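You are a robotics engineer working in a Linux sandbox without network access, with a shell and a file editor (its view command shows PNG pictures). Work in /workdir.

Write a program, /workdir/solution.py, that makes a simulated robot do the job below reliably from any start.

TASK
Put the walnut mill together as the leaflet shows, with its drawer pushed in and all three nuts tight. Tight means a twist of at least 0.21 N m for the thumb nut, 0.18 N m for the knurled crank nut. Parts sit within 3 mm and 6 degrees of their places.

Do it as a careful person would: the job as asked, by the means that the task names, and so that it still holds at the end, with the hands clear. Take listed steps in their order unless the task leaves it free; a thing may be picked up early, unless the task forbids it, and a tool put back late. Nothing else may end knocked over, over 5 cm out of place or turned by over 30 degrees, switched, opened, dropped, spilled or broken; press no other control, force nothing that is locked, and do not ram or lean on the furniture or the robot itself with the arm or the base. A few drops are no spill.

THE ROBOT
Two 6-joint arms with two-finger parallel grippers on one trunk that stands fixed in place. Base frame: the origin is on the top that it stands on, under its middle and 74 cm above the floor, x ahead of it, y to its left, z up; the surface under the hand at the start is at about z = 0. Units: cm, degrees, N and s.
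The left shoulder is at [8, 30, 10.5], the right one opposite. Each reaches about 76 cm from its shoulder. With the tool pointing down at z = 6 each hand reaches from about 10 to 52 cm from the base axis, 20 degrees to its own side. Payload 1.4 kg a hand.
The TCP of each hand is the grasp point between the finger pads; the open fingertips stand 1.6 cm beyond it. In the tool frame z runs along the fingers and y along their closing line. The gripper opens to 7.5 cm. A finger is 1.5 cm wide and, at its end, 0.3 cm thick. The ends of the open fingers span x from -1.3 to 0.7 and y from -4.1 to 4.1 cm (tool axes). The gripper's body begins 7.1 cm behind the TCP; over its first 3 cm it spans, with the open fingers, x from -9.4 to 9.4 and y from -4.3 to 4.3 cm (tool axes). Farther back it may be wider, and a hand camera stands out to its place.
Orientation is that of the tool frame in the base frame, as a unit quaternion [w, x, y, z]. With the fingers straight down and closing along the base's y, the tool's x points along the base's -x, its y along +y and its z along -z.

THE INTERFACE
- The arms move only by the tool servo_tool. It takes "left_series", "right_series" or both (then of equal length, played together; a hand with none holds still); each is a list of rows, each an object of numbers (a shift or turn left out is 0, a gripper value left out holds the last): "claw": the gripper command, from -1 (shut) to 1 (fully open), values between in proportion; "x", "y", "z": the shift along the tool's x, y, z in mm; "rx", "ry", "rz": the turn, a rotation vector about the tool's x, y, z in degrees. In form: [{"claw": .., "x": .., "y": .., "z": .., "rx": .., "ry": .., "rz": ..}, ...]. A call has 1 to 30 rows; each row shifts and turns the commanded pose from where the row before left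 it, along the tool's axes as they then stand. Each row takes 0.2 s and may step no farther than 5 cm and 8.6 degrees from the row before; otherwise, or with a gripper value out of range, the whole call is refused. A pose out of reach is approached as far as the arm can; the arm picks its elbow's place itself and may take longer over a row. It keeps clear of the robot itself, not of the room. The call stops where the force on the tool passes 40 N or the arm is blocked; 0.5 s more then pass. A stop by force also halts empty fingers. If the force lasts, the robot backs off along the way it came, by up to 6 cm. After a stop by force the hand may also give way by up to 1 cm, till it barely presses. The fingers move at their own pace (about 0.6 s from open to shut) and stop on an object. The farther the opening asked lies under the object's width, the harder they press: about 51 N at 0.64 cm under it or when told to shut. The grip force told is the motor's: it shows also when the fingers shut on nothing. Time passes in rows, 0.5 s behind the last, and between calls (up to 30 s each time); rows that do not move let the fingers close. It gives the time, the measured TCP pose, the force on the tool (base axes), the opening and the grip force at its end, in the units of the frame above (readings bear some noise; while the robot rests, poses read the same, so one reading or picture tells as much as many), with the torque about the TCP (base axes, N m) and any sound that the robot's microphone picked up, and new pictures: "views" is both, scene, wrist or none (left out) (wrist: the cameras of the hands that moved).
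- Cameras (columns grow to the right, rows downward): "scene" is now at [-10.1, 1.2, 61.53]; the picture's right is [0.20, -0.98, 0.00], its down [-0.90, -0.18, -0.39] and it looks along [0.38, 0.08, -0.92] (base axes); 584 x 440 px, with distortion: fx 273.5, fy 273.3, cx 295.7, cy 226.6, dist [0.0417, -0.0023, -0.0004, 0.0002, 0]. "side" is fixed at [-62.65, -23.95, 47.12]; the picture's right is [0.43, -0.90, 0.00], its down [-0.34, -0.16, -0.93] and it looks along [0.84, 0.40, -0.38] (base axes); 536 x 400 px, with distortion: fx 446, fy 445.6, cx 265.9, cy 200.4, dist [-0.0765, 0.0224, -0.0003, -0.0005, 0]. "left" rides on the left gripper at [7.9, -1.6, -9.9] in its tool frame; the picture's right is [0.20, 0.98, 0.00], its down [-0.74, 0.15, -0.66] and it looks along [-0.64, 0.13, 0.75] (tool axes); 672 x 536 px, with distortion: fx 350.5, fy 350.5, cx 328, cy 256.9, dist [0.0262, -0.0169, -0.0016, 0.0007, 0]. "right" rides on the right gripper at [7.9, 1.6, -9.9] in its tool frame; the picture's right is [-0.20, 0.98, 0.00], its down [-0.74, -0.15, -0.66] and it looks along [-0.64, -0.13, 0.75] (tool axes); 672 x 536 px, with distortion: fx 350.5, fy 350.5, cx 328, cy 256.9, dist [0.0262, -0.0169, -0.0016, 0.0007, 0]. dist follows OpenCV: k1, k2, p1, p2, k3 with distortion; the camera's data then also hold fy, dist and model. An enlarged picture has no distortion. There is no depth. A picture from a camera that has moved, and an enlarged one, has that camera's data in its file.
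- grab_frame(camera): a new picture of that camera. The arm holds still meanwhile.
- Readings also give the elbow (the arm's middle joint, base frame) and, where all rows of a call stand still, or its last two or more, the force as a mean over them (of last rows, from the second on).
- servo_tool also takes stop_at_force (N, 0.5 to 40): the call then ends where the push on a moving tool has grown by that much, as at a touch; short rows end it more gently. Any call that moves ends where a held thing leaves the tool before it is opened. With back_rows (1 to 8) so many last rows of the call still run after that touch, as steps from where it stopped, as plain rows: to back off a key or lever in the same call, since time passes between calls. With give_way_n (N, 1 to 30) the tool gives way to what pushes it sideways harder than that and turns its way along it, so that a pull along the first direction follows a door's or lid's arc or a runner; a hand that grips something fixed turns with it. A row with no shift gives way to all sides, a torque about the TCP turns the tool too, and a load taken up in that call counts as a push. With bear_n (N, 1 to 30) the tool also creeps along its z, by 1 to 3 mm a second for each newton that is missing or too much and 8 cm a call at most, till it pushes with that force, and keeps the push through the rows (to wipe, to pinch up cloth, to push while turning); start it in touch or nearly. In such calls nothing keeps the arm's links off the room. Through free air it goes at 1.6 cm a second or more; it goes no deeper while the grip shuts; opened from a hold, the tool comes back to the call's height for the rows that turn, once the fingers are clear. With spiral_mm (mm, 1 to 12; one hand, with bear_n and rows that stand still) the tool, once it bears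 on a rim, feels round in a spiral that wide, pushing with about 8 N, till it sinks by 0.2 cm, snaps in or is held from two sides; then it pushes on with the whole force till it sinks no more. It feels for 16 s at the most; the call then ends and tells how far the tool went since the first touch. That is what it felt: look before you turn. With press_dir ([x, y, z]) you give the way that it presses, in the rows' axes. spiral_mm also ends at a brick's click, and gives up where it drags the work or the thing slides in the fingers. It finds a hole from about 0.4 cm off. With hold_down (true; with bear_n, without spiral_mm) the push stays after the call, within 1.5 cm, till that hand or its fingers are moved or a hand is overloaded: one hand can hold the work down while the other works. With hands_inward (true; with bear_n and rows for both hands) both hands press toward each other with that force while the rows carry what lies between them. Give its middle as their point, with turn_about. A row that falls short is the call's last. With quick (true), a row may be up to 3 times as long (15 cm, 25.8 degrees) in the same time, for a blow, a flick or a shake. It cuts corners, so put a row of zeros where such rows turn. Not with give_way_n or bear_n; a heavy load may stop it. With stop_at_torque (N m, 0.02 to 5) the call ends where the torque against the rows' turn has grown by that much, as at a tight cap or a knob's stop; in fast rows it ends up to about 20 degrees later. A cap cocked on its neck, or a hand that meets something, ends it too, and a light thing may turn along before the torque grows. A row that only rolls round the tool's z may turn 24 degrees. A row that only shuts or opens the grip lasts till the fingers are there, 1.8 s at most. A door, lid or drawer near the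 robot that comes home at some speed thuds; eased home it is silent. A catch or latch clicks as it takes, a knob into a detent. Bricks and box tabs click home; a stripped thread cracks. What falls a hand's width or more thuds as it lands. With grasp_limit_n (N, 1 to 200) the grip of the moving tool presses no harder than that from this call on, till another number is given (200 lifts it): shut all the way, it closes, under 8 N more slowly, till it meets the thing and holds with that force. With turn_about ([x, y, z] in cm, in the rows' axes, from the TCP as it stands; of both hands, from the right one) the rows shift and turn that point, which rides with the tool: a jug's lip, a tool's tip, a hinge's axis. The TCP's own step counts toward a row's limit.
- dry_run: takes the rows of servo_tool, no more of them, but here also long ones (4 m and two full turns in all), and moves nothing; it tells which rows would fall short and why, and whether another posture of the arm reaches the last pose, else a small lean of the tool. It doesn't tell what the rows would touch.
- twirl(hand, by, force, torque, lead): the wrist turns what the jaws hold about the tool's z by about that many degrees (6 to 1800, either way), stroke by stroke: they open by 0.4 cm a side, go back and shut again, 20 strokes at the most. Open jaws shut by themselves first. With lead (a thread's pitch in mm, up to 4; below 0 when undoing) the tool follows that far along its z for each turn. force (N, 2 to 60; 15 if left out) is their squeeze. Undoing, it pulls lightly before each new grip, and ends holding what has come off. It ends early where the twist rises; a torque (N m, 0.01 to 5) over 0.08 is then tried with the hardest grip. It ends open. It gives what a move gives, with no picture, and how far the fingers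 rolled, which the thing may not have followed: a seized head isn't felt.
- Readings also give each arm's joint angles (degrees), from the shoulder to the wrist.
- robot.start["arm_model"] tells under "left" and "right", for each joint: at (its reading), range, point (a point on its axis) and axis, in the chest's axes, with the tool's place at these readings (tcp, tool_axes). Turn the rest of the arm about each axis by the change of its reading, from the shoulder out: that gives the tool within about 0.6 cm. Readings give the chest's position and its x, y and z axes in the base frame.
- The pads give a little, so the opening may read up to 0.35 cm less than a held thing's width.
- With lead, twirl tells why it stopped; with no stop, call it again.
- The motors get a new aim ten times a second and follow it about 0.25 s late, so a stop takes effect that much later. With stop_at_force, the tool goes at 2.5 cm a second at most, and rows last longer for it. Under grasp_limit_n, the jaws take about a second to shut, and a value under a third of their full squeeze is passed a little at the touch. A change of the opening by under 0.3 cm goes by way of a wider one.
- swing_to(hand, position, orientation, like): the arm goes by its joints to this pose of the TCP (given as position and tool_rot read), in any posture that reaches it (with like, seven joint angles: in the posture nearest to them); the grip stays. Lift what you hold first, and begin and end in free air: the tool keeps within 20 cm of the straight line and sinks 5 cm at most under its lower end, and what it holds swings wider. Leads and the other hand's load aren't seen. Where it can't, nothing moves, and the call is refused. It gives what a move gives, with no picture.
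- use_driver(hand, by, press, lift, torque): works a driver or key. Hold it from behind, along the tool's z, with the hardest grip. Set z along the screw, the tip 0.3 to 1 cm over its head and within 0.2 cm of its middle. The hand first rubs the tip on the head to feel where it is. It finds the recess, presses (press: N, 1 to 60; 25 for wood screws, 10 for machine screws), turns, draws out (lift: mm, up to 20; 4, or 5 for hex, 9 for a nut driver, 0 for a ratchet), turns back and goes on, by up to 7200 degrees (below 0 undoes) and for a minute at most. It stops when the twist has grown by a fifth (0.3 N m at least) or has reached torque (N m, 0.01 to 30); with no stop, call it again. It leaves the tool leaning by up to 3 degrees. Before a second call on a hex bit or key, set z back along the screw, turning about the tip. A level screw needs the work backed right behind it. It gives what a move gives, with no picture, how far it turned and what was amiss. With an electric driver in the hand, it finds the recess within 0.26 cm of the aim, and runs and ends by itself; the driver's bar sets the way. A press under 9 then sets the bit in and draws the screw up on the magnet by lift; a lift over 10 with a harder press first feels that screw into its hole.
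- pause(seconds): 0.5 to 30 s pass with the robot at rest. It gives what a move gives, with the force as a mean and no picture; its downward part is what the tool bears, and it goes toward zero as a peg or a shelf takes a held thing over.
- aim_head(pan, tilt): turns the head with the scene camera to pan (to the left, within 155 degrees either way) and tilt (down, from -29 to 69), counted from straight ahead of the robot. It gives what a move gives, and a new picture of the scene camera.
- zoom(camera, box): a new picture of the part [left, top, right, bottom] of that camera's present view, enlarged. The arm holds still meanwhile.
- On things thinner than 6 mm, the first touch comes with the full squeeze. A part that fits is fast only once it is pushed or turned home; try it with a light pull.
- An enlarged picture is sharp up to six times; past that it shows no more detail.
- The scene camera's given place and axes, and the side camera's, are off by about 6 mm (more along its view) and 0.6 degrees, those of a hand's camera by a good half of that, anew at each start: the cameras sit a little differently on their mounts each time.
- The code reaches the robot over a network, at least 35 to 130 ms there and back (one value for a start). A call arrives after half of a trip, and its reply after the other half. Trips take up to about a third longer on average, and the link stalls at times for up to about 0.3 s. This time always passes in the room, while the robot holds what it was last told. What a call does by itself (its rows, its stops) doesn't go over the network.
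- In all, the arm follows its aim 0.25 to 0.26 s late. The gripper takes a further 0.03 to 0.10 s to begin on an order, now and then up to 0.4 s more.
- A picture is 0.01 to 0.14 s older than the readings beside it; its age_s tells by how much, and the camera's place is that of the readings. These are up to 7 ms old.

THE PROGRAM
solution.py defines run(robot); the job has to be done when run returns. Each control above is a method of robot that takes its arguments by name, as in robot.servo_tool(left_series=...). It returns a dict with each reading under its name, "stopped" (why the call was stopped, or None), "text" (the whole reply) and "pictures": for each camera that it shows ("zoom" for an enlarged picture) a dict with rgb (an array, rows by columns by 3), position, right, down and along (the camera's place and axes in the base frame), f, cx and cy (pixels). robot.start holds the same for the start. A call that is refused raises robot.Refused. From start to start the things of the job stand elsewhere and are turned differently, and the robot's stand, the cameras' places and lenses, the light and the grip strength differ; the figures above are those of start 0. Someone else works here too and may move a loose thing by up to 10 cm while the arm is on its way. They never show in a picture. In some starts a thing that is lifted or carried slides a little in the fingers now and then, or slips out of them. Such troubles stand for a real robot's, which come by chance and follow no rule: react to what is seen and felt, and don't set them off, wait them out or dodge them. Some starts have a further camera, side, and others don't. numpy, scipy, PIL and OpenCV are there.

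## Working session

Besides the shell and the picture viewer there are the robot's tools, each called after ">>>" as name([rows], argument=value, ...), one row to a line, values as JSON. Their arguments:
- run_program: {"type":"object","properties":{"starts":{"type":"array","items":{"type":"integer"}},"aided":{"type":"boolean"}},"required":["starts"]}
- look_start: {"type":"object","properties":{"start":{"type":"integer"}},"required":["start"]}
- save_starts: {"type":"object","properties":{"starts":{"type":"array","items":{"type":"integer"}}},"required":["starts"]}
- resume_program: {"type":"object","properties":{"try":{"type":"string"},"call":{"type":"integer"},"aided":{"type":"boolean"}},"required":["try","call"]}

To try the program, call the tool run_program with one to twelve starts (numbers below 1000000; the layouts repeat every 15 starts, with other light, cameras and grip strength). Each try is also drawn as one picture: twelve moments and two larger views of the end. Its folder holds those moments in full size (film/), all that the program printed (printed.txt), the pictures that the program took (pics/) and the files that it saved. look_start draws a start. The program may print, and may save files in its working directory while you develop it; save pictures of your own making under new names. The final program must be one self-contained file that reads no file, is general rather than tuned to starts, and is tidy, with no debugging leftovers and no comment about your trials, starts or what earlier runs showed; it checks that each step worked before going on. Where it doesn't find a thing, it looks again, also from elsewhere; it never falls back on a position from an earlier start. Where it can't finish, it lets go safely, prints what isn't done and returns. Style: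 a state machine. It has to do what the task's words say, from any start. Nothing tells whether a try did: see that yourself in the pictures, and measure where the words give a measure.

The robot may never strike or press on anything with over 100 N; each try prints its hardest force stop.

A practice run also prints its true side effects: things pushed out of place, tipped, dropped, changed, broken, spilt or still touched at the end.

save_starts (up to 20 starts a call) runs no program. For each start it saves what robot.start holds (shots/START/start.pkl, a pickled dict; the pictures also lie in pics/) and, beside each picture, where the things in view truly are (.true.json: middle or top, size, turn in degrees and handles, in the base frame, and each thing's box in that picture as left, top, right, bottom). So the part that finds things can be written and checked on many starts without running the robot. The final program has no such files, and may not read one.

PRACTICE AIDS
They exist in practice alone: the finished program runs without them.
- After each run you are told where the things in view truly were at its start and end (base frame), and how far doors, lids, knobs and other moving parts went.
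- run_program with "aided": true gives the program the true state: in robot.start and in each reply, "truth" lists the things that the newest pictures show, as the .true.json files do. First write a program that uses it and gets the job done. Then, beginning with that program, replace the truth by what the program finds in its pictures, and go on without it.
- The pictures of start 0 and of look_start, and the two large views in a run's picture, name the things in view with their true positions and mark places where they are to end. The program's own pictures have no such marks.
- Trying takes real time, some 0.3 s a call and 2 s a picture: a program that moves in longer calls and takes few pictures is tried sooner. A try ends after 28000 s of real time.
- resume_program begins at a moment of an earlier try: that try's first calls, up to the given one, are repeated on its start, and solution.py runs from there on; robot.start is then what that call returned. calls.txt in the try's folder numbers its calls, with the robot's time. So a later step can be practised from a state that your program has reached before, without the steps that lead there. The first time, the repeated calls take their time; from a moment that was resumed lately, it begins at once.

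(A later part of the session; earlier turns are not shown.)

```bash
cd /workdir && cp -r src bak/src_l && cp hooks.py bak/hooks_l.py && cat src/s28_frames.py src/s30_fit.py
```

```text
# ----------------------------------------------------------------------------
# Where things are: a tree of frames, estimated together by one Kalman filter.
# ----------------------------------------------------------------------------


class Belief:
    """The joint covariance of all frames that are in doubt."""

    def __init__(self):
        self.slots = {}
        self.covariance = np.zeros((0, 0))

    def widen(self, frame, covariance):
        if frame not in self.slots:
            self.slots[frame] = slice(len(self.covariance), len(self.covariance) + len(covariance))
            self.covariance = np.pad(self.covariance, (0, len(covariance)))
        self.covariance[self.slots[frame], self.slots[frame]] += covariance

    def fade(self, frame, keep):
        if frame in self.slots:
            self.covariance[:, self.slots[frame]] *= keep
            self.covariance.T[:, self.slots[frame]] *= keep

    def freedom(self, frames):
        """How the frames' twists, and all estimates with them, follow from independent unit errors."""
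        choice = np.zeros((6 * len(frames), len(self.covariance)))
        for k, frame in enumerate(frames):
            choice[6 * k:6 * k + 6, self.slots[frame]] = frame.basis
        values, axes = np.linalg.eigh(choice @ self.covariance @ choice.T)
        axes, sizes = axes[:, values > 1e-8], np.sqrt(values[values > 1e-8])
        return axes * sizes, self.covariance @ choice.T @ axes / sizes

    def update(self, gain, state, covariance):
        for frame, slot in self.slots.items():
            frame.nudge(gain[slot] @ state)
        self.covariance += gain @ (covariance - np.eye(len(state))) @ gain.T
        self.covariance = (self.covariance + self.covariance.T) / 2


class Frame:
    """A pose that hangs on a parent frame. The one without a parent is the robot's base."""

    basis = np.eye(6)

    def __init__(self, parent=None, local=None):
        self.parent, self.local = parent, np.eye(4) if local is None else local
        self.belief = Belief() if parent is None else parent.belief

    @property
    def world(self):
        return self.local if self.parent is None else self.parent.world @ self.local

    @property
    def place(self):
        return self.world[:3, 3].copy()

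    def hangs_on(self, other):
        return self is other or (self.parent is not None and self.parent.hangs_on(other))

    def nudge(self, change):
        self.local = self.local @ twisted(change)

    def put(self, parent, world=None):
        """Hangs it on a parent, where it is or at a new pose, free of doubt."""
        self.local = inverse(parent.world) @ (self.world if world is None else world)
        self.parent = parent
        self.belief.fade(self, 0.0)
        return self

    @contextmanager
    def imagined(self, world):
        """Has it at another pose for a while."""
        local, self.local = self.local, inverse(self.parent.world) @ world
        try:
            yield
        finally:
            self.local = local

    def loosen(self, along, about, axes=None):
        """Adds doubt: so much along and about its own axes, or those of a given pose."""
        spread = np.diag(np.r_[np.broadcast_to(along, 3), np.broadcast_to(about, 3)])
        if axes is not None:
            spread = twist_map(inverse(axes) @ self.world) @ spread
        self.belief.widen(self, spread @ spread.T)
        return self


class Body(Frame):
    def __init__(self, shape, parent, local=None):
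        super().__init__(parent, local)
        self.shape = shape

    @property
    def middle(self):
        return apply(self.world, self.shape.middle)

    @property
    def corners(self):
        return apply(self.world, self.shape.corners)

    def distance(self, points):
        return self.shape.distance(apply(inverse(self.world), points))

    def loosen_flat(self, along, about):
        """Adds the doubt of a thing that may have slid on the table."""
        return self.loosen((along, along, 0), (0, 0, about), shift(*self.middle))


class Hand(Frame):
    """The true tool pose: the motors' reading, corrected by what the pictures have taught about the arm.

    The errors are a passing twist, the misplacement of the stand and of each link, and each joint's offset and sag.
    """

    SPREAD = np.r_[np.repeat((0.06, 0.15) + (0.7, 0.8) + 6 * (0.3, 0.3), 3), np.repeat((1.4, 1.0), 6)]

    def __init__(self, side, base, reading):
        super().__init__(base, reading)
        self.side, self.reading = side, reading
        self.errors = np.zeros(len(self.SPREAD))
        self.belief.widen(self, np.diag(self.SPREAD ** 2))
        self.read(reading)

    def slopes(self, reading):
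        q = solve(self.side, reading)
        *frames, tool = links(self.side, q)
        by_joint = jacobian(self.side, q)
        own = np.kron(np.eye(2), tool[:3, :3].T) @ by_joint
        by_link = [twist_map(inverse(frame) @ tool) for frame in (shift(*ROOT[self.side]), *frames)]
        return np.hstack([np.eye(6), *by_link, own, own * by_joint[2] / 0.35])

    def read(self, reading):
        distance, angle = gap(self.reading, reading)
        keep = np.ones(len(self.errors))
        keep[:6] = 0.95 * math.exp(-distance / 25 - angle / 60)
        self.errors *= keep
        self.belief.fade(self, keep)
        self.belief.widen(self, np.diag((1 - keep ** 2) * self.SPREAD ** 2))
        self.reading, self.basis = reading, self.slopes(reading)
        self.nudge(0.0)

    def nudge(self, change):
        self.errors += change
        self.local = self.reading @ twisted(self.basis @ self.errors)
        vars(self).pop("misreading", None)

    def mistrust(self):
        """Adds doubt, so that the next pictures can overrule what was learnt in other postures."""
        self.belief.widen(self, 0.1 * np.diag(self.SPREAD ** 2))

    def reading_for(self, true):
        reading = true @ inverse(twisted(self.basis @ self.errors))
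        for _ in range(2):
            reading = true @ inverse(twisted(self.slopes(reading) @ self.errors))
        return reading

    @cached_property
    def misreading(self):
        """By how much the joints read off when the arm reaches far out over the table."""
        q = vec(bearing(vec(45, 0, 0) - ROOT[self.side]), 20, 60, 55, 0, 0)
        return solve(self.side, self.reading_for(forward(self.side, q))) - q


# ----------------------------------------------------------------------------
# Fitting the models' edges to pictures.
# ----------------------------------------------------------------------------

BINS = 12


class Picture:
    """A picture without distortion, taken from a camera frame (x right, y down, z along)."""

    def __init__(self, rgb, focal, centre, camera):
        self.rgb, self.focal, self.centre, self.camera = rgb, focal, np.asarray(centre, float), camera
        self.size = np.array(rgb.shape[1::-1])
        self.masked = np.zeros(rgb.shape[:2], np.uint8)

    @cached_property
    def tones(self):
        level = max(float(np.percentile(self.rgb[::4, ::4, 1], 90)), 40.0)
        return cv2.GaussianBlur(np.sqrt(self.rgb.astype(np.float32) / level + 0.04), (0, 0), 0.8)

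    @cached_property
    def edge_gaps(self):
        """At half size, for each direction of an edge's normal, the distance to the nearest such edge."""
        edges, angle = find_edges(cv2.pyrDown(self.tones))
        gaps = [cv2.distanceTransform((~(edges & (abs(wrap(angle - 180 * k / BINS, 180)) < 17))).astype(np.uint8),
                                      cv2.DIST_L2, 3) for k in range(BINS)]
        return np.minimum(2 * np.array(gaps), 500)

    def project(self, points):
        seen = apply(inverse(self.camera.world), points)
        depth = np.maximum(seen[..., 2:], 0.01)
        return seen[..., :2] / depth * self.focal + self.centre, depth[..., 0]

    def shows(self, pixels, border=3):
        inside = ((pixels > border) & (pixels < self.size - 1 - border)).all(-1)
        at = pixels[inside].round().astype(int)
        inside[inside] = self.masked[at[:, 1], at[:, 0]] == 0
        return inside


def find_edges(tones):
    """Thin edges above the picture's own grain, and the direction of the gradient."""
    dx, dy = cv2.Sobel(tones, cv2.CV_32F, 1, 0) / 8, cv2.Sobel(tones, cv2.CV_32F, 0, 1) / 8
    xx, yy, xy = (dx * dx).mean(2), (dy * dy).mean(2), (dx * dy).mean(2)
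    angle = 0.5 * np.arctan2(2 * xy, xx - yy)
    strength = np.sqrt(np.hypot(xx - yy, 2 * xy))
    floor = 10000 * float(np.clip(2.2 * np.percentile(strength[::2, ::2], 40), 0.004, 0.009))
    edges = cv2.Canny((10000 * strength * np.cos(angle)).astype(np.int16),
                      (10000 * strength * np.sin(angle)).astype(np.int16), floor, 2 * floor, L2gradient=True)
    return edges > 0, np.degrees(angle)


class Sight:
    """The edge points of one body that one picture should show."""

    def __init__(self, picture, body, occluders, most=420):
        self.picture, self.body = picture, body
        world, eye = body.world, picture.camera.place
        points, tangents, out = body.shape.edges(apply(inverse(world), eye))
        pixels, depth = picture.project(apply(world, points))
        length = np.linalg.norm(picture.project(apply(world, points + EDGE_STEP * tangents))[0] - pixels, axis=1)
        length = np.minimum(length, 40) * (picture.shows(pixels) & (depth > 2))
        spacing = max(3.0, length.sum() / (2 * most))
        keep = np.flatnonzero(np.diff(np.floor(np.cumsum(length) / spacing), prepend=0))
        for other in [body] + [o for o in occluders if o is not body]:
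            back = inverse(other.world)
            keep = keep[~other.shape.blocks(apply(back @ world, points[keep] + 0.04 * out[keep]), apply(back, eye))]
        self.points, self.tangents = points[keep], tangents[keep]
        self.likely = np.zeros(len(keep))

    @property
    def matched(self):
        return self.likely > 0.3

    def linearise(self, loose):
        """Pixels, their derivatives by the fit's state, and pixels per cm."""
        points = apply(self.body.world, self.points)
        camera = self.picture.camera
        pixels, depth = self.picture.project(points)
        slope = (pixels - self.picture.centre) / self.picture.focal
        axes = camera.world[:3, :3].T
        scale = self.picture.focal / depth
        by_point = (axes[None, :2] - slope[..., None] * axes[2]) * scale[:, None, None]
        by_twist = np.concatenate([by_point, np.radians(np.cross(points[:, None], by_point))], 2)
        twists = sum((self.body.hangs_on(frame) - camera.hangs_on(frame)) * twist_map(inverse(frame.world)) @ spread
                     for frame, spread in loose.items())
        return pixels, by_twist @ twists, scale

    def normals(self):
        world = self.body.world
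        along = (self.picture.project(apply(world, self.points + 0.01 * self.tangents))[0]
                 - self.picture.project(apply(world, self.points))[0])
        along /= np.linalg.norm(along, axis=1, keepdims=True) + 1e-12
        return np.stack([-along[:, 1], along[:, 0]], 1)

    def probe(self, pixels, reach):
        """Notes the picture's edges across each model edge: their offsets and how marked they are."""
        self.origin, self.normal = pixels, self.normals()
        along = np.stack([self.normal[:, 1], -self.normal[:, 0]], 1)
        steps = np.arange(-reach - 2, reach + 3)
        line = pixels[:, None] + steps[:, None] * self.normal[:, None]
        profile = np.mean([cv2.remap(self.picture.tones, (line + k * along[:, None]).astype(np.float32), None,
                                     cv2.INTER_LINEAR, borderMode=cv2.BORDER_REPLICATE)
                           for k in (-3, -1.5, 0, 1.5, 3)], 0)
        slope = np.sqrt(((profile[:, 2:] - profile[:, :-2]) ** 2).mean(2)) / 2
        before, here, after = slope[:, :-2], slope[:, 1:-1], slope[:, 2:]
        grain = float(np.clip(4 * np.percentile(slope, 35), 0.006, 0.02))
        marked = ((here > before) & (here >= after)) * here ** 3 / (here ** 3 + grain ** 3)
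        marked *= (here / (here.max(1, keepdims=True) + 1e-9)) ** 0.4
        offset = steps[2:-2] + np.clip(0.5 * (after - before) / np.maximum(2 * here - before - after, 1e-9), -1, 1)
        best = np.argsort(-marked, axis=1)[:, :4]
        self.offset, self.marked = np.take_along_axis(offset, best, 1), np.take_along_axis(marked, best, 1)

    def match(self, pixels, width):
        """For each point, how far off the likeliest edge lies. Notes how likely it is."""
        miss = self.offset - ((pixels - self.origin) * self.normal).sum(1)[:, None]
        likely = self.marked * np.exp(-0.5 * (miss / width[:, None]) ** 2)
        pick = np.arange(len(miss)), likely.argmax(1)
        self.likely = likely[pick]
        return miss[pick]


class Fit:
    """Moves the frames, within their doubt, until the bodies' edges lie on the pictures' edges."""

    def __init__(self, pairs, occluders=()):
        self.pairs, self.occluders = pairs, occluders
        self.belief = pairs[0][1].belief
        frames = [f for f in self.belief.slots if any(b.hangs_on(f) != p.camera.hangs_on(f) for p, b in pairs)]
        self.prior = self.belief.covariance.copy()
        spread, self.gain = self.belief.freedom(frames)
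        self.loose = dict(zip(frames, spread.reshape(len(frames), 6, -1)))
        self.first = {frame: frame.local.copy() for frame in frames}
        self.state = np.zeros(spread.shape[1])
        self.firmness = np.eye(len(self.state))
        self.look()

    def look(self):
        sights = [Sight(picture, body, self.occluders) for picture, body in self.pairs]
        self.sights = [s for s in sights if len(s.points) > 3]

    def set_state(self, state):
        self.state = state
        for frame, spread in self.loose.items():
            frame.local = self.first[frame] @ twisted(spread @ state)

    def undo(self):
        for frame in self.loose:
            frame.local = self.first[frame]
        return self

    def accept(self):
        self.undo()
        self.belief.covariance = self.prior
        self.belief.update(self.gain, self.state, np.linalg.inv(self.firmness))
        return self

    def search(self, count=1500):
        """Anneals a cloud of guesses on the edge distances, then refines the best of them."""
        terms = []
        for sight in self.sights:
            pixels, slopes, _ = sight.linearise(self.loose)
            normal = sight.normals()
            bins = np.round(np.arctan2(normal[:, 1], normal[:, 0]) * BINS / math.pi).astype(int) % BINS
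            some = slice(None, None, 1 + sum(len(s.points) for s in self.sights) // 260)
            terms.append((sight.picture.edge_gaps, pixels[some], slopes[some], bins[some]))
        if not terms:
            return self
        slopes = np.concatenate([t[2] for t in terms]).reshape(-1, len(self.state))
        stiffness, axes = np.linalg.eigh(2 * slopes.T @ slopes / len(slopes))
        axes, stiffness = axes[:, stiffness > 1], stiffness[stiffness > 1]
        width = max(math.sqrt(stiffness.sum()) / 3.5, 3.0)
        here = self.state @ axes
        cloud = RANDOM.normal(size=(2 * count, len(stiffness))) * 1.2 - here
        cloud[0] = 0
        while len(stiffness):
            score = -0.004 * ((cloud + here) ** 2).sum(1)
            for gaps, pixels, slope, bins in terms:
                shifts = cloud @ (slope @ axes).reshape(-1, len(stiffness)).T
                at = (pixels + shifts.reshape(len(cloud), -1, 2)) / 2 + 0.5
                column = np.clip(at[..., 0].astype(int), 0, gaps.shape[2] - 1)
                row = np.clip(at[..., 1].astype(int), 0, gaps.shape[1] - 1)
                score += (1 / (1 + (gaps[bins, row, column] / width) ** 2)).sum(1) * 2 / len(slopes)
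            cloud = np.tile(cloud[np.argsort(-score)[:count // 15]], (15, 1))
            if width < 2.5:
                break
            width *= 0.7
            scatter = RANDOM.normal(size=cloud.shape) / np.sqrt(stiffness / (0.8 * width) ** 2 + 3)
            cloud[count // 15:] += scatter[count // 15:]
        self.set_state(self.state + axes @ cloud[0])
        self.look()
        return self.refine()

    def refine(self, widths=(6.0, 3.0, 1.5)):
        for width in widths:
            for step in range(4):
                self.firmness, pull = np.eye(len(self.state)), -self.state
                for sight in self.sights:
                    pixels, slopes, scale = sight.linearise(self.loose)
                    if step == 0:
                        sight.probe(pixels, int(2.5 * width) + 3)
                    miss = sight.match(pixels, np.hypot(width * 0.85 ** step, 0.012 * scale))
                    weight = sight.likely / (sight.likely + 0.2) / (2 * np.hypot(0.6, 0.02 * scale)) ** 2
                    rows = np.einsum("nc,nck->nk", sight.normal, slopes)
                    self.firmness += rows.T @ (rows * weight[:, None])
                    pull = pull + rows.T @ (weight * miss)
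                self.set_state(self.state + np.linalg.solve(self.firmness, pull))
        return self

    def matches(self, body=None, picture=None):
        """For each expected edge point on a body and what hangs on it, whether it was found."""
        return [found for s in self.sights if (body is None or s.body.hangs_on(body)) and picture in (None, s.picture)
                for found in s.matched]

    def support(self, *of):
        matches = self.matches(*of)
        return np.count_nonzero(matches) / (len(matches) + 5)


def agreement(sights):
    return sum(s.likely.sum() for s in sights) / (sum(len(s.likely) for s in sights) + 5)


def find_turn(pictures, part, occluders):
    """Turns an almost round part about its axis until its marks lie on the pictures' edges."""
    shape, period = part.kind.marks
    marks, first, scores = Body(shape, part), part.local, []
    angles = wrap(np.arange(0, period, 3.0), period)
    for angle in angles:
        part.local = first @ rot_z(angle)
        sights = [sight for sight in (Sight(picture, marks, occluders, 60) for picture in pictures) if len(sight.points) > 3]
        for sight in sights:
            pixels, depth = sight.picture.project(apply(marks.world, sight.points))
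            sight.probe(pixels, 6)
            sight.match(pixels, np.hypot(1.0, 0.025 * sight.picture.focal / depth))
        scores.append(agreement(sights))
    part.local = first
    if max(scores) > scores[0] + 0.04:
        part.local = first @ rot_z(angles[np.argmax(scores)])
        part.loosen(0.03, (0.5, 0.5, 3.0))
    return part.local is not first
```

```bash
cd /workdir && cat src/s40_arm.py src/s45_kinds.py src/s47_steps.py
```

```text
# ----------------------------------------------------------------------------
# The robot: its cameras, and its arms with their rough shapes.
# ----------------------------------------------------------------------------

FULL_OPENING, LONGEST_ROW, MOST_SAG = 7.5, vec(4.95, 8.55), vec(1.6, 3.5)
JOINT_STIFFNESS = vec(140, 140, 140, 17.5, 17.5, 17.5)  # N cm for each degree
PAD = vec(-0.25, 0, 1.05)
# A finger's sections: z, its x at the straight and the sloping edge, its y at the inner and the outer face.
FINGER_SECTIONS = np.array([(-6.3, 0.43, -7.5, 0.43, 2.97), (-0.96, 0.46, -3.09, 0.07, 0.75), (1.6, 0.46, -0.7, 0, 0.28)])


def finger_shape(sign):
    rims = [[(x0, sign * y0, z), (x1, sign * y0, z), (x1, sign * y1, z), (x0, sign * y1, z)]
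            for z, x0, x1, y0, y1 in FINGER_SECTIONS]
    return Shape(Prism(*rims[:2]), Prism(*rims[1:]), vague=[box(9, 9, (-9, -4.6)), box((-9, -4.5), 9, 9)])


def finger_balls():
    """Points on both shut fingers, each with the room it should keep: x, y, z, radius, side."""
    out = []
    for z, count in ((1.6, 3), (0.9, 3), (0.1, 4), (-0.96, 4), (-2.1, 5), (-3.4, 5), (-4.8, 5), (-6.3, 5)):
        x0, x1, y0, y1 = (np.interp(z, FINGER_SECTIONS[:, 0], column) for column in FINGER_SECTIONS.T[1:])
        out += [(x, sign * y, z, 0.09 * (1.6 - z) + 0.09 * max(-1 - z, 0), sign)
                for x in np.linspace(x0, x1, count) for y in (y0, y1) for sign in (1, -1)]
    return np.array(out)


def ball_rows(*rows):
    """Spheres in rows of (link, first centre, last centre, radius, count): x, y, z, radius, link."""
    return np.array([(*centre, radius, link) for link, first, last, radius, count in rows
                     for centre in np.linspace(first, last, count)])


def arm_balls(side):
    lens = vec(8.6, -1.7 if side == "left" else 1.7, -10.8)
    return ball_rows(
        (0, (0, 0, -7.5), (1.5, 0, 0.5), 4.9, 3), (1, (0, 0, 5), (0, 0, 18), 3.9, 5),
        (1, (0, 0, 22), (0, 0, 26.4), 5.2, 2), (2, (0.5, 0, 5), (5, 0, 5.5), 5.4, 2), (2, (10, 0, 6), (19, 0, 6), 3.3, 4),
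        (3, (0, 0, 0), (0, 0, 0), 4.6, 1), (3, (3, 0, -3.5), (6.5, 0, -7.4), 3.7, 3), (4, (0, 0, 0), (3, 0, 0), 3.5, 2),
        (5, (0, 0, -2), (0, 0, -6), 3.4, 3),
        *[(6, (x, -4.2, -8.2), (x, 4.2, -8.2), 1.6, 5) for x in (-8.3, -5.6, -2.9, -0.2)],
        (6, (-0.5, 0, -11), lens - (2.5, 0, 0), 1.2, 4), (6, lens, lens, 2.2, 1))


FINGERS = {sign: finger_shape(sign) for sign in (1, -1)}
FINGER_BALLS = finger_balls()
ARM_BALLS = {side: arm_balls(side) for side in SIDES}
POLE_ENDS, POLE_RADIUS = (vec(0, 0, 11), vec(-17, 0, 53)), 2.3
POLE_BALLS = ball_rows((0, UP, 4 * UP, 5.6, 2), (0, 8.5 * UP, 8.5 * UP, 4.2, 1), (0, *POLE_ENDS, POLE_RADIUS, 17))
MOUNTS = Shape(*[box(3.8, 10.2, (0, 0.5), at=shift(*root[:2])) for root in ROOT.values()],
               *[rod(4.0, 0, 14, at=shift(*root[:2])) for root in ROOT.values()])
MOUNT_ROOM = (4.1, 10.1, 7.1)  # Nothing fits over an arm's mounting plate up to this height.


def ball_centres(side, q):
    """The arm's spheres in one or many postures."""
    balls = ARM_BALLS[side]
    return np.concatenate([apply(frame, balls[balls[:, 4] == k, :3]) for k, frame in enumerate(links(side, q))], -2)


def camera_pose(shot):
    u, _, v = np.linalg.svd(np.array([shot["right"], shot["down"], shot["along"]], float).T)
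    return pose(u @ v, shot["position"])


class Camera(Frame):
    def __init__(self, robot, name, mount, local):
        super().__init__(mount, local)
        self.robot, self.name = robot, name
        self.view = self.develop(robot.start["pictures"][name])

    def develop(self, shot):
        rgb, centre = np.asarray(shot["rgb"]), (shot["cx"], shot["cy"])
        if "dist" not in shot:
            return Picture(rgb, shot["f"], centre, self)
        lens, ideal = (np.array([[shot["f"], 0, centre[0]], [0, f, centre[1]], [0, 0, 1]]) for f in (shot["fy"], shot["f"]))
        rgb, filled = (cv2.undistort(image, lens, np.array(shot["dist"], float), None, ideal)
                       for image in (rgb, np.full(rgb.shape[:2], 255, np.uint8)))
        picture = Picture(rgb, shot["f"], centre, self)
        picture.masked = cv2.dilate((filled < 255).astype(np.uint8), np.ones((9, 9), np.uint8))
        return picture

    def whole(self):
        return self.develop(self.robot.grab_frame(camera=self.name)["pictures"][self.name])

    def enlarged(self, low, high):
        part = [int(v) for v in (*np.maximum(low, 0), *np.minimum(high, self.view.size))]
        return self.develop(self.robot.zoom(camera=self.name, box=part)["pictures"]["zoom"])

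    def panorama(self):
        """The whole view at three times its size, pieced together from enlarged pictures."""
        whole = self.whole()
        out = Picture(cv2.resize(whole.rgb, None, fx=3, fy=3), 3 * whole.focal, 3 * whole.centre + 1, self)
        out.masked = cv2.resize(whole.masked, None, fx=3, fy=3)
        for cell in np.array(list(product(range(3), repeat=2))):
            tile = self.enlarged(whole.size * cell / 3 - 3, whole.size * (cell + 1) / 3 + 3)
            scale = out.focal / tile.focal
            warp = np.c_[scale * np.eye(2), out.centre - scale * tile.centre]
            rgb = cv2.warpAffine(tile.rgb, warp, out.size, flags=cv2.INTER_CUBIC, borderMode=cv2.BORDER_REPLICATE)
            inside = cv2.warpAffine(1 - tile.masked, warp, out.size, flags=cv2.INTER_NEAREST) > 0
            gain = np.median((out.rgb[inside] + 1.0) / (rgb[inside] + 1.0), 0)
            out.rgb[inside], out.masked[inside] = np.minimum(rgb[inside] * gain, 255), 0
        return out

    def close_up(self, point, radius):
        """An enlarged picture of a ball around a point, or the whole view if that is as good."""
        pixel, depth = self.view.project(point)
        size = self.view.size
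        half = size * max(radius * self.view.focal / depth / size[1], 1 / 12)
        if half[0] > 0.42 * size[0]:
            return self.whole()
        middle = np.clip(pixel, half, size - half)
        return self.enlarged(middle - half, middle + half)


class Arm:
    """One arm. Its poses are true ones, but for told, the motors' last order, and aim, the reading that it should give."""

    def __init__(self, robot, side, base):
        self.robot, self.side = robot, side
        self.aim = self.told = read_tool(robot.start, side)
        self.hand = Hand(side, base, self.aim)
        self.camera = Camera(robot, side, self.hand, inverse(self.aim) @ camera_pose(robot.start["pictures"][side]))
        self.camera.loosen((0.2, 0.2, 0.4), 0.25)
        self.fingers = {sign: Body(shape, self.hand) for sign, shape in FINGERS.items()}
        self.bulk = Body(None, base)
        self.held = None
        self.note(robot.start)

    def note(self, reply):
        self.reply = reply
        self.hand.read(read_tool(reply, self.side))
        self.width = reply[self.side + "_gripper_width"]
        for sign, finger in self.fingers.items():
            finger.local = shift(y=sign * self.width / 2)
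        self.bulk.shape = Balls(ball_centres(self.side, self.posture), ARM_BALLS[self.side][:, 3])

    @property
    def posture(self):
        return solve(self.side, self.hand.world)

    @property
    def pad(self):
        return apply(self.hand.world, PAD)

    @property
    def gripping(self):
        """Whether fingers that were told to shut have something between them."""
        return self.width > 0.1

    @property
    def lag(self):
        """How far the pads stay off their aim; contact shows in it, as the joints are soft."""
        return apply(self.hand.reading, PAD) - apply(self.aim, PAD)

    @property
    def twist(self):
        """The torque against a clockwise turn about the vertical through the pads, with the joints' friction in it."""
        lever = (self.hand.place - self.pad) / 100
        return (self.reply[self.side + "_torque"] + np.cross(lever, self.reply[self.side + "_ft_force"]))[2]

    def order_for(self, aim):
        return within_reach(self.side, pose(aim @ inverse(self.aim) @ self.told, (aim + self.told - self.aim)[:3, 3]))

    def pushing(self, tool, point, force):
        """The pose to aim for so that the soft joints, held at a tool pose, put a force on a point."""
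        q = solve(self.side, tool)
        wrench = np.r_[np.degrees(force), np.cross(point - tool[:3, 3], force)]
        return forward(self.side, q + wrench @ jacobian(self.side, q) / JOINT_STIFFNESS)

    def send(self, aims, openings=(), **options):
        """Goes to each aim in turn, with the opening of the same number. Tells whether it went through."""
        orders, rows = [self.told, *map(self.order_for, aims)], []
        longest = LONGEST_ROW * (3 if options.get("quick") else 1)
        for a, b, opening in zip(orders, orders[1:], [*openings, *[None] * len(aims)]):
            count = 1 + int(max(gap(a, b) / longest))
            rows += [row_between(blend(a, b, k / count), blend(a, b, (k + 1) / count)) for k in range(count)]
            if opening is not None:
                rows[-1]["claw"] = float(np.clip(2 * opening / FULL_OPENING - 1, -1, 1))
        for first in range(0, len(rows), 30):
            self.note(self.robot.servo_tool(**{self.side + "_series": rows[first:first + 30]}, **options))
            if self.reply["stopped"] or "short" in self.reply["text"]:
                self.take_up_order()
                return False
        self.aim, self.told = aims[-1], orders[-1]
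        return True

    def take_up_order(self):
        """After a call that ended early, the motors' order is unknown: orders the pose at which the arm stands."""
        self.aim = self.told = within_reach(self.side, self.hand.reading)
        x, y, z, w = Rotation.from_matrix(self.told[:3, :3]).as_quat().tolist()
        with suppress(self.robot.Refused):
            self.note(self.robot.swing_to(hand=self.side, position=self.told[:3, 3].tolist(), orientation=[w, x, y, z],
                                          like=list(self.reply[self.side + "_joint angles"])))

    def allow_for_sag(self):
        """Puts the lag down to weight and friction, as far as these can go, so that later orders make up for it."""
        self.aim = blend(self.told, self.hand.reading, 1 / max(1, *gap(self.told, self.hand.reading) / MOST_SAG))

    def aims_along(self, poses, step=4.0):
        aims = [self.aim]
        for goal in map(self.hand.reading_for, poses):
            start = aims[-1]
            distance, angle = gap(start, goal)
            count = max(1, math.ceil(max(distance / step, angle / 8.0)))
            aims += [blend(start, goal, (k + 1) / count) for k in range(count)]
        return aims[1:]

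    def press(self, *poses, step=0.25, **options):
        """Moves through poses where the hand or its load may touch something."""
        return self.send(self.aims_along(poses, step), **options)

    def move(self, *poses, step=1.5, within=1.1, **options):
        """Moves through poses in free air and eases out. Tells whether it arrived."""
        aims = self.aims_along(poses, step)
        before = aims[-2] if len(aims) > 1 else self.aim
        if gap(before, aims[-1])[0] > 0.4:
            aims[-1:-1] = [blend(before, aims[-1], share) for share in (0.6, 0.9)]
        arrived, most = self.send(aims, **options), within + 0.8 * bool(self.held)
        if arrived and norm(self.lag) > 0.5 * most:
            self.send([self.aim] * 3)
        if not arrived or norm(self.lag) > most:
            return False
        self.allow_for_sag()
        return True

    def relax(self, opening=None):
        """Stops pushing, then sets the fingers."""
        self.send([blend(self.aim, self.hand.reading, share) for share in (1 / 3, 2 / 3, 1, 1)], [None] * 3 + [opening])

    def open(self, opening):
        self.send([self.aim], [opening])

    def shut(self, force=200):
        self.send([self.aim] * 2, [0.0], grasp_limit_n=force)


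# ----------------------------------------------------------------------------
# How each part can lie and be held.
# ----------------------------------------------------------------------------

ROUND = np.arange(0, 360, 10)
LEANS = np.arange(-180, 180, 5)


class Kind:
    """A kind of part.

    turns: the turns about its axis that make no difference to a hand.
    pinches: where the pads may hold it: (pose with y along the closing line, width, how poor a hold it is).
    tips: how it can lie on the table, as turns from upright; the usual way comes first.
    marks: the shape by which an almost round part shows its turn, and after how many degrees that repeats.
    """

    def __init__(self, name, shape, colours, turns, pinches, tips, marks=None):
        self.name, self.shape, self.pinches, self.marks = name, shape, pinches, marks
        self.colours, self.round = colours.split(), turns is ROUND
        self.turns = rot_z(np.array(turns, float))
        self.rests = [moved(tip, -UP * apply(tip, shape.corners)[:, 2].min()) for tip in tips]

    def lying(self, rest, step):
        """One way of lying at all the turns that differ, with the middle over the origin."""
        period = 360 / len(self.turns) if abs(rest[2, 2]) > 0.99 else 360
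        return rot_z(np.arange(0, period, step)) @ moved(rest, apply(rest, self.shape.middle) * (-1, -1, 0))

    def alike(self, places):
        return (np.array(places)[:, None] @ self.turns).reshape(-1, 4, 4)

    @cached_property
    def grasps(self):
        """The tool's poses on the part, with their widths and costs."""
        found = []
        for pinch, width, cost in self.pinches:
            tools = pinch @ rot_y(-LEANS) @ DOWN @ shift(*-PAD)
            fingers = FINGER_BALLS[:, :3] + np.outer(FINGER_BALLS[:, 4], (0, width / 2 + 0.3, 0))
            palm = ARM_BALLS["left"][ARM_BALLS["left"][:, 4] == 6]
            room = self.shape.distance(apply(tools, palm[:, :3]).reshape(-1, 3)).reshape(len(tools), -1) - palm[:, 3]
            clear = ~self.shape.contains(apply(tools, fingers)).any(1) & (room.min(1) > 0.8)
            found += [(tool, width, cost) for tool in tools[clear]]
        return [np.array(column) for column in zip(*found)]


def both_ways(*pinches):
    return [(at @ rot_z(angle), width, cost) for at, width, cost in pinches for angle in (0, 180)]


def across(width, *heights):
    """Pinches across a round part; the first height is the best."""
    return [(shift(z=z), width, 0.3 * k) for k, z in enumerate(heights)]


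UPRIGHT, UPSIDE_DOWN, ON_EDGE = np.eye(4), rot_y(180), rot_y(90)
DRAWER_KNOB, CRANK_KNOB, KNOB_WIDTH = vec(0, -6.65, 2.4), vec(8.25, 0, 3.0), 2.52
KINDS = {kind.name: kind for kind in (
    Kind("base", BASE, "green mahogany", [0], [], [UPRIGHT]),
    Kind("leaflet", LEAFLET, "paper", [0], [], [UPRIGHT]),
    Kind("drawer", DRAWER, "pine mahogany", [0],
         both_ways(*[(shift(x, -4.03, 3.3), 1.15, 0.1 * abs(x)) for x in (-1.5, 0, 1.5)],
                   *[(flat_pose(x, -0.8, 90, 2.8), 0.35, 0.4) for x in (-4.22, 4.22)], (flat_pose(0, -6.2, 90, 2.4), 1.8, 4.0)),
         [UPRIGHT, UPSIDE_DOWN @ rot_x(3), ON_EDGE @ rot_z(-4.4), rot_y(-90) @ rot_z(4.4), rot_x(-90)]),
    Kind("block", BLOCK, "pine", [0, 90, 180, 270], [], [UPRIGHT]),
    Kind("bridge", BRIDGE, "green", [0, 180], [(shift(x, 0, 0.95), 3.0, 0.15 * abs(x)) for x in (-4.2, -2.5, 0, 2.5, 4.2)],
         [UPRIGHT, rot_x(90)]),
    Kind("crank", CRANK, "green pine", [0],
         both_ways(*[(flat_pose(0, 0, angle, 0.92), 2.6, abs(angle) / 60) for angle in (-24, -12, 0, 12, 24)],
                   *[(shift(x, 0, 0.9), 1.64, 0.1 * x) for x in (2.8, 4.8)],
                   *[(shift(*CRANK_KNOB) @ rot_z(angle), KNOB_WIDTH, 1.5) for angle in range(0, 180, 12)]),
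         [UPRIGHT, rot_y(158.5), rot_x(90), rot_x(-90)]),
    Kind("hopper", HOPPER, "cream", ROUND,
         [(shift(0, y, 4.95), 0.3, 0.0) for y in (-4.15, 4.15)] + [(shift(z=0.5), 6.6, 2.0)],
         [UPRIGHT, UPSIDE_DOWN, rot_y(76.6)]),
    Kind("spindle", SPINDLE, "steel", ROUND, across(1.2, 9.0, 7.8, 6.8, 10.2) + [(shift(z=11.4), 1.2, 5.0)],
         [rot_y(96.5)], (Shape(SPINDLE.solids[1]), 90)),
    Kind("burr ring", RING, "steel", [0, 180],
         [(flat_pose(0, 0, angle, 1.8), 5.2, 0.0) for angle in range(0, 180, 15)]
         + [(rot_z(angle) @ shift(0, y, 1.8), 0.75, 0.7) for angle in range(0, 180, 15) for y in (-2.22, 2.22)]
         + [(shift(z=0.6) @ rot_z(90), 5.2, 1.0)],
         [UPRIGHT, UPSIDE_DOWN, ON_EDGE], (Shape(*RING.solids[1:], vague=[rod(2.65, -1, 3)]), 180)),
    Kind("bushing", BUSHING, "brass", ROUND, across(2.6, 1.98, 1.2), [UPRIGHT, UPSIDE_DOWN, ON_EDGE]),
    Kind("thumb nut", THUMB_NUT, "black", ROUND, across(2.96, 1.1, 0.4), [UPRIGHT, UPSIDE_DOWN, ON_EDGE]),
    Kind("crank nut", CRANK_NUT, "steel", ROUND, across(2.54, 1.1, 0.4), [UPRIGHT, UPSIDE_DOWN, ON_EDGE]))}


class Part(Body):
    def __init__(self, kind, base):
        super().__init__(kind.shape, base)
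        self.kind = kind
        self.found = False
        self.missed_at = []
        self.turned = 0.0

    @property
    def lies_as_usual(self):
        return len(self.kind.rests) == 1 or angle_between(self.world[2, :3], self.kind.rests[0][2, :3]) < 30


@contextmanager
def disregarded(parts):
    """Has some found parts out of the plans for a while."""
    for part in parts:
        part.found = False
    try:
        yield
    finally:
        for part in parts:
            part.found = True


# ----------------------------------------------------------------------------
# The leaflet's steps.
# ----------------------------------------------------------------------------


# Where a close fit begins: its distance from the seat, its play, the part that guides it, and the free way before it.
Gate = namedtuple("Gate", "start play guide lead", defaults=("base", 0.35))

# Tilts, for each cm of height, that ease an arm's reach over the mill.
SWAYS = [np.zeros(3)] + [2.7 * heading(angle) for angle in range(0, 360, 90)]


class Step:
    """A part goes to a seat on a holder, through some gates.

    mouth: how much of the fit a picture should show.
    way: from where it comes, in the mill's axes.
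    short: how far from the seat the hand lets go; it is pushed or screwed from there.
    twist: what makes a nut tight; with none it is only run down.
    wiggle: how far it is turned to and fro where it does not go in.
    droop: how far it tips under its own weight until a nut holds it.
    """

    def __init__(self, verb, name, seat, mouth, *gates, holder="base", way=UP, short=0.0, twist=0.0, wiggle=1.5, droop=0.0):
        self.task, self.screwed = f"{verb} the {name}", name.endswith("nut")
        self.name, self.holder, self.seat, self.mouth, self.gates = name, holder, seat, mouth, gates
        self.way, self.short, self.twist, self.wiggle = way, short, twist, wiggle
        self.hover, self.within = gates[0].start + 1.3, 0.12 if short else 0.6
        self.droop = shift(z=0.015 * droop) @ rot_y(droop)

    def offset(self, mill, distance, sway):
        """The move from the seat to a point of the way, tilted by a sway before the narrow gates.

        A level way runs just above its floor, and begins higher still.
        """
        free = np.clip(distance - max(gate.start for gate in self.gates if gate.play <= 0.2), 0, 4.5)
        rise = (1 - self.way[2]) * (0.27 if distance <= self.hover else 2.8)
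        tilt = turned_about(turn(mill[:3, :3] @ sway * free), apply(mill, self.seat[:3, 3]))
        return moved(tilt, mill[:3, :3] @ self.way * distance + UP * rise)

    def moves(self, mill, sway):
        """The moves that the part must be free to make from its seat."""
        distances = np.linspace(self.short, self.hover, 3 + int((self.hover - self.short) / 5))
        return [self.offset(mill, distance, sway) for distance in (*distances, self.hover + 1.2)]

    def holds(self, off, most):
        """Whether a pose, seen from the seat, is straight and on the way no farther out than so much."""
        out = off[:3, 3] @ self.way
        aside = norm(off[:3, 3] - out * self.way)
        return (-0.3 < out < most + self.droop[2, 3] and aside < 0.6 + 0.04 * self.short
                and tilt_of(off) < 6 + 4 * self.screwed + 1.2 * tilt_of(self.droop))


def drawer_step(verb):
    return Step(verb, "drawer", shift(0, -2.23, 1.52), 9.0, Gate(10.45, 0.2), way=vec(0, -1, 0), short=6.5)


def thumb_nut_step(verb, post, twist):
    return Step(verb, "thumb nut", shift(POSTS[post], 0, 17.0), 2.8, Gate(1.8, 0.08), short=0.75, twist=twist)


CRANK_STEP = Step("fit", "crank", shift(z=12.6), 6.0, Gate(2.3, 0.13, "spindle"), Gate(0.7, 0.08, "spindle"),
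                  holder="spindle", wiggle=7.0, droop=14.0)
# One thumb nut alone would tip the bridge, so the first is tightened only once the second is down.
STEPS = (
    drawer_step("push in"),
    Step("fit", "burr ring", shift(z=9.8), 4.5, Gate(0.8, 0.08), wiggle=3.0),
    Step("fit", "spindle", shift(z=6.6), 8.0, Gate(5.2, 1.0), Gate(2.0, 0.15, "burr ring"), Gate(1.2, 0.06)),
    Step("fit", "hopper", shift(z=10.6), 6.0, Gate(10.9, 0.6), Gate(1.2, 0.08, "burr ring")),
    Step("fit", "bridge", shift(z=16.0), 7.0, Gate(5.5, 0.5, "spindle"), Gate(3.9, 0.25, "spindle"),
         Gate(3.25, 0.3, "spindle"), Gate(2.9, 0.08, lead=0.1), Gate(0.68, 0.06)),
    Step("fit", "bushing", shift(z=16.0), 3.0, Gate(5.5, 0.25, "spindle"), Gate(3.9, 0.1, "spindle"),
         Gate(3.2, 0.08, "spindle"), Gate(1.0, 0.08, "bridge")),
    thumb_nut_step("run down", 0, 0.0),
    thumb_nut_step("screw on", 1, 0.21),
    thumb_nut_step("tighten", 0, 0.21),
    CRANK_STEP,
    Step("screw on", "crank nut", shift(z=20.0), 2.8, Gate(1.5, 0.08, "spindle"), short=0.6, twist=0.18),
    drawer_step("check"))
```

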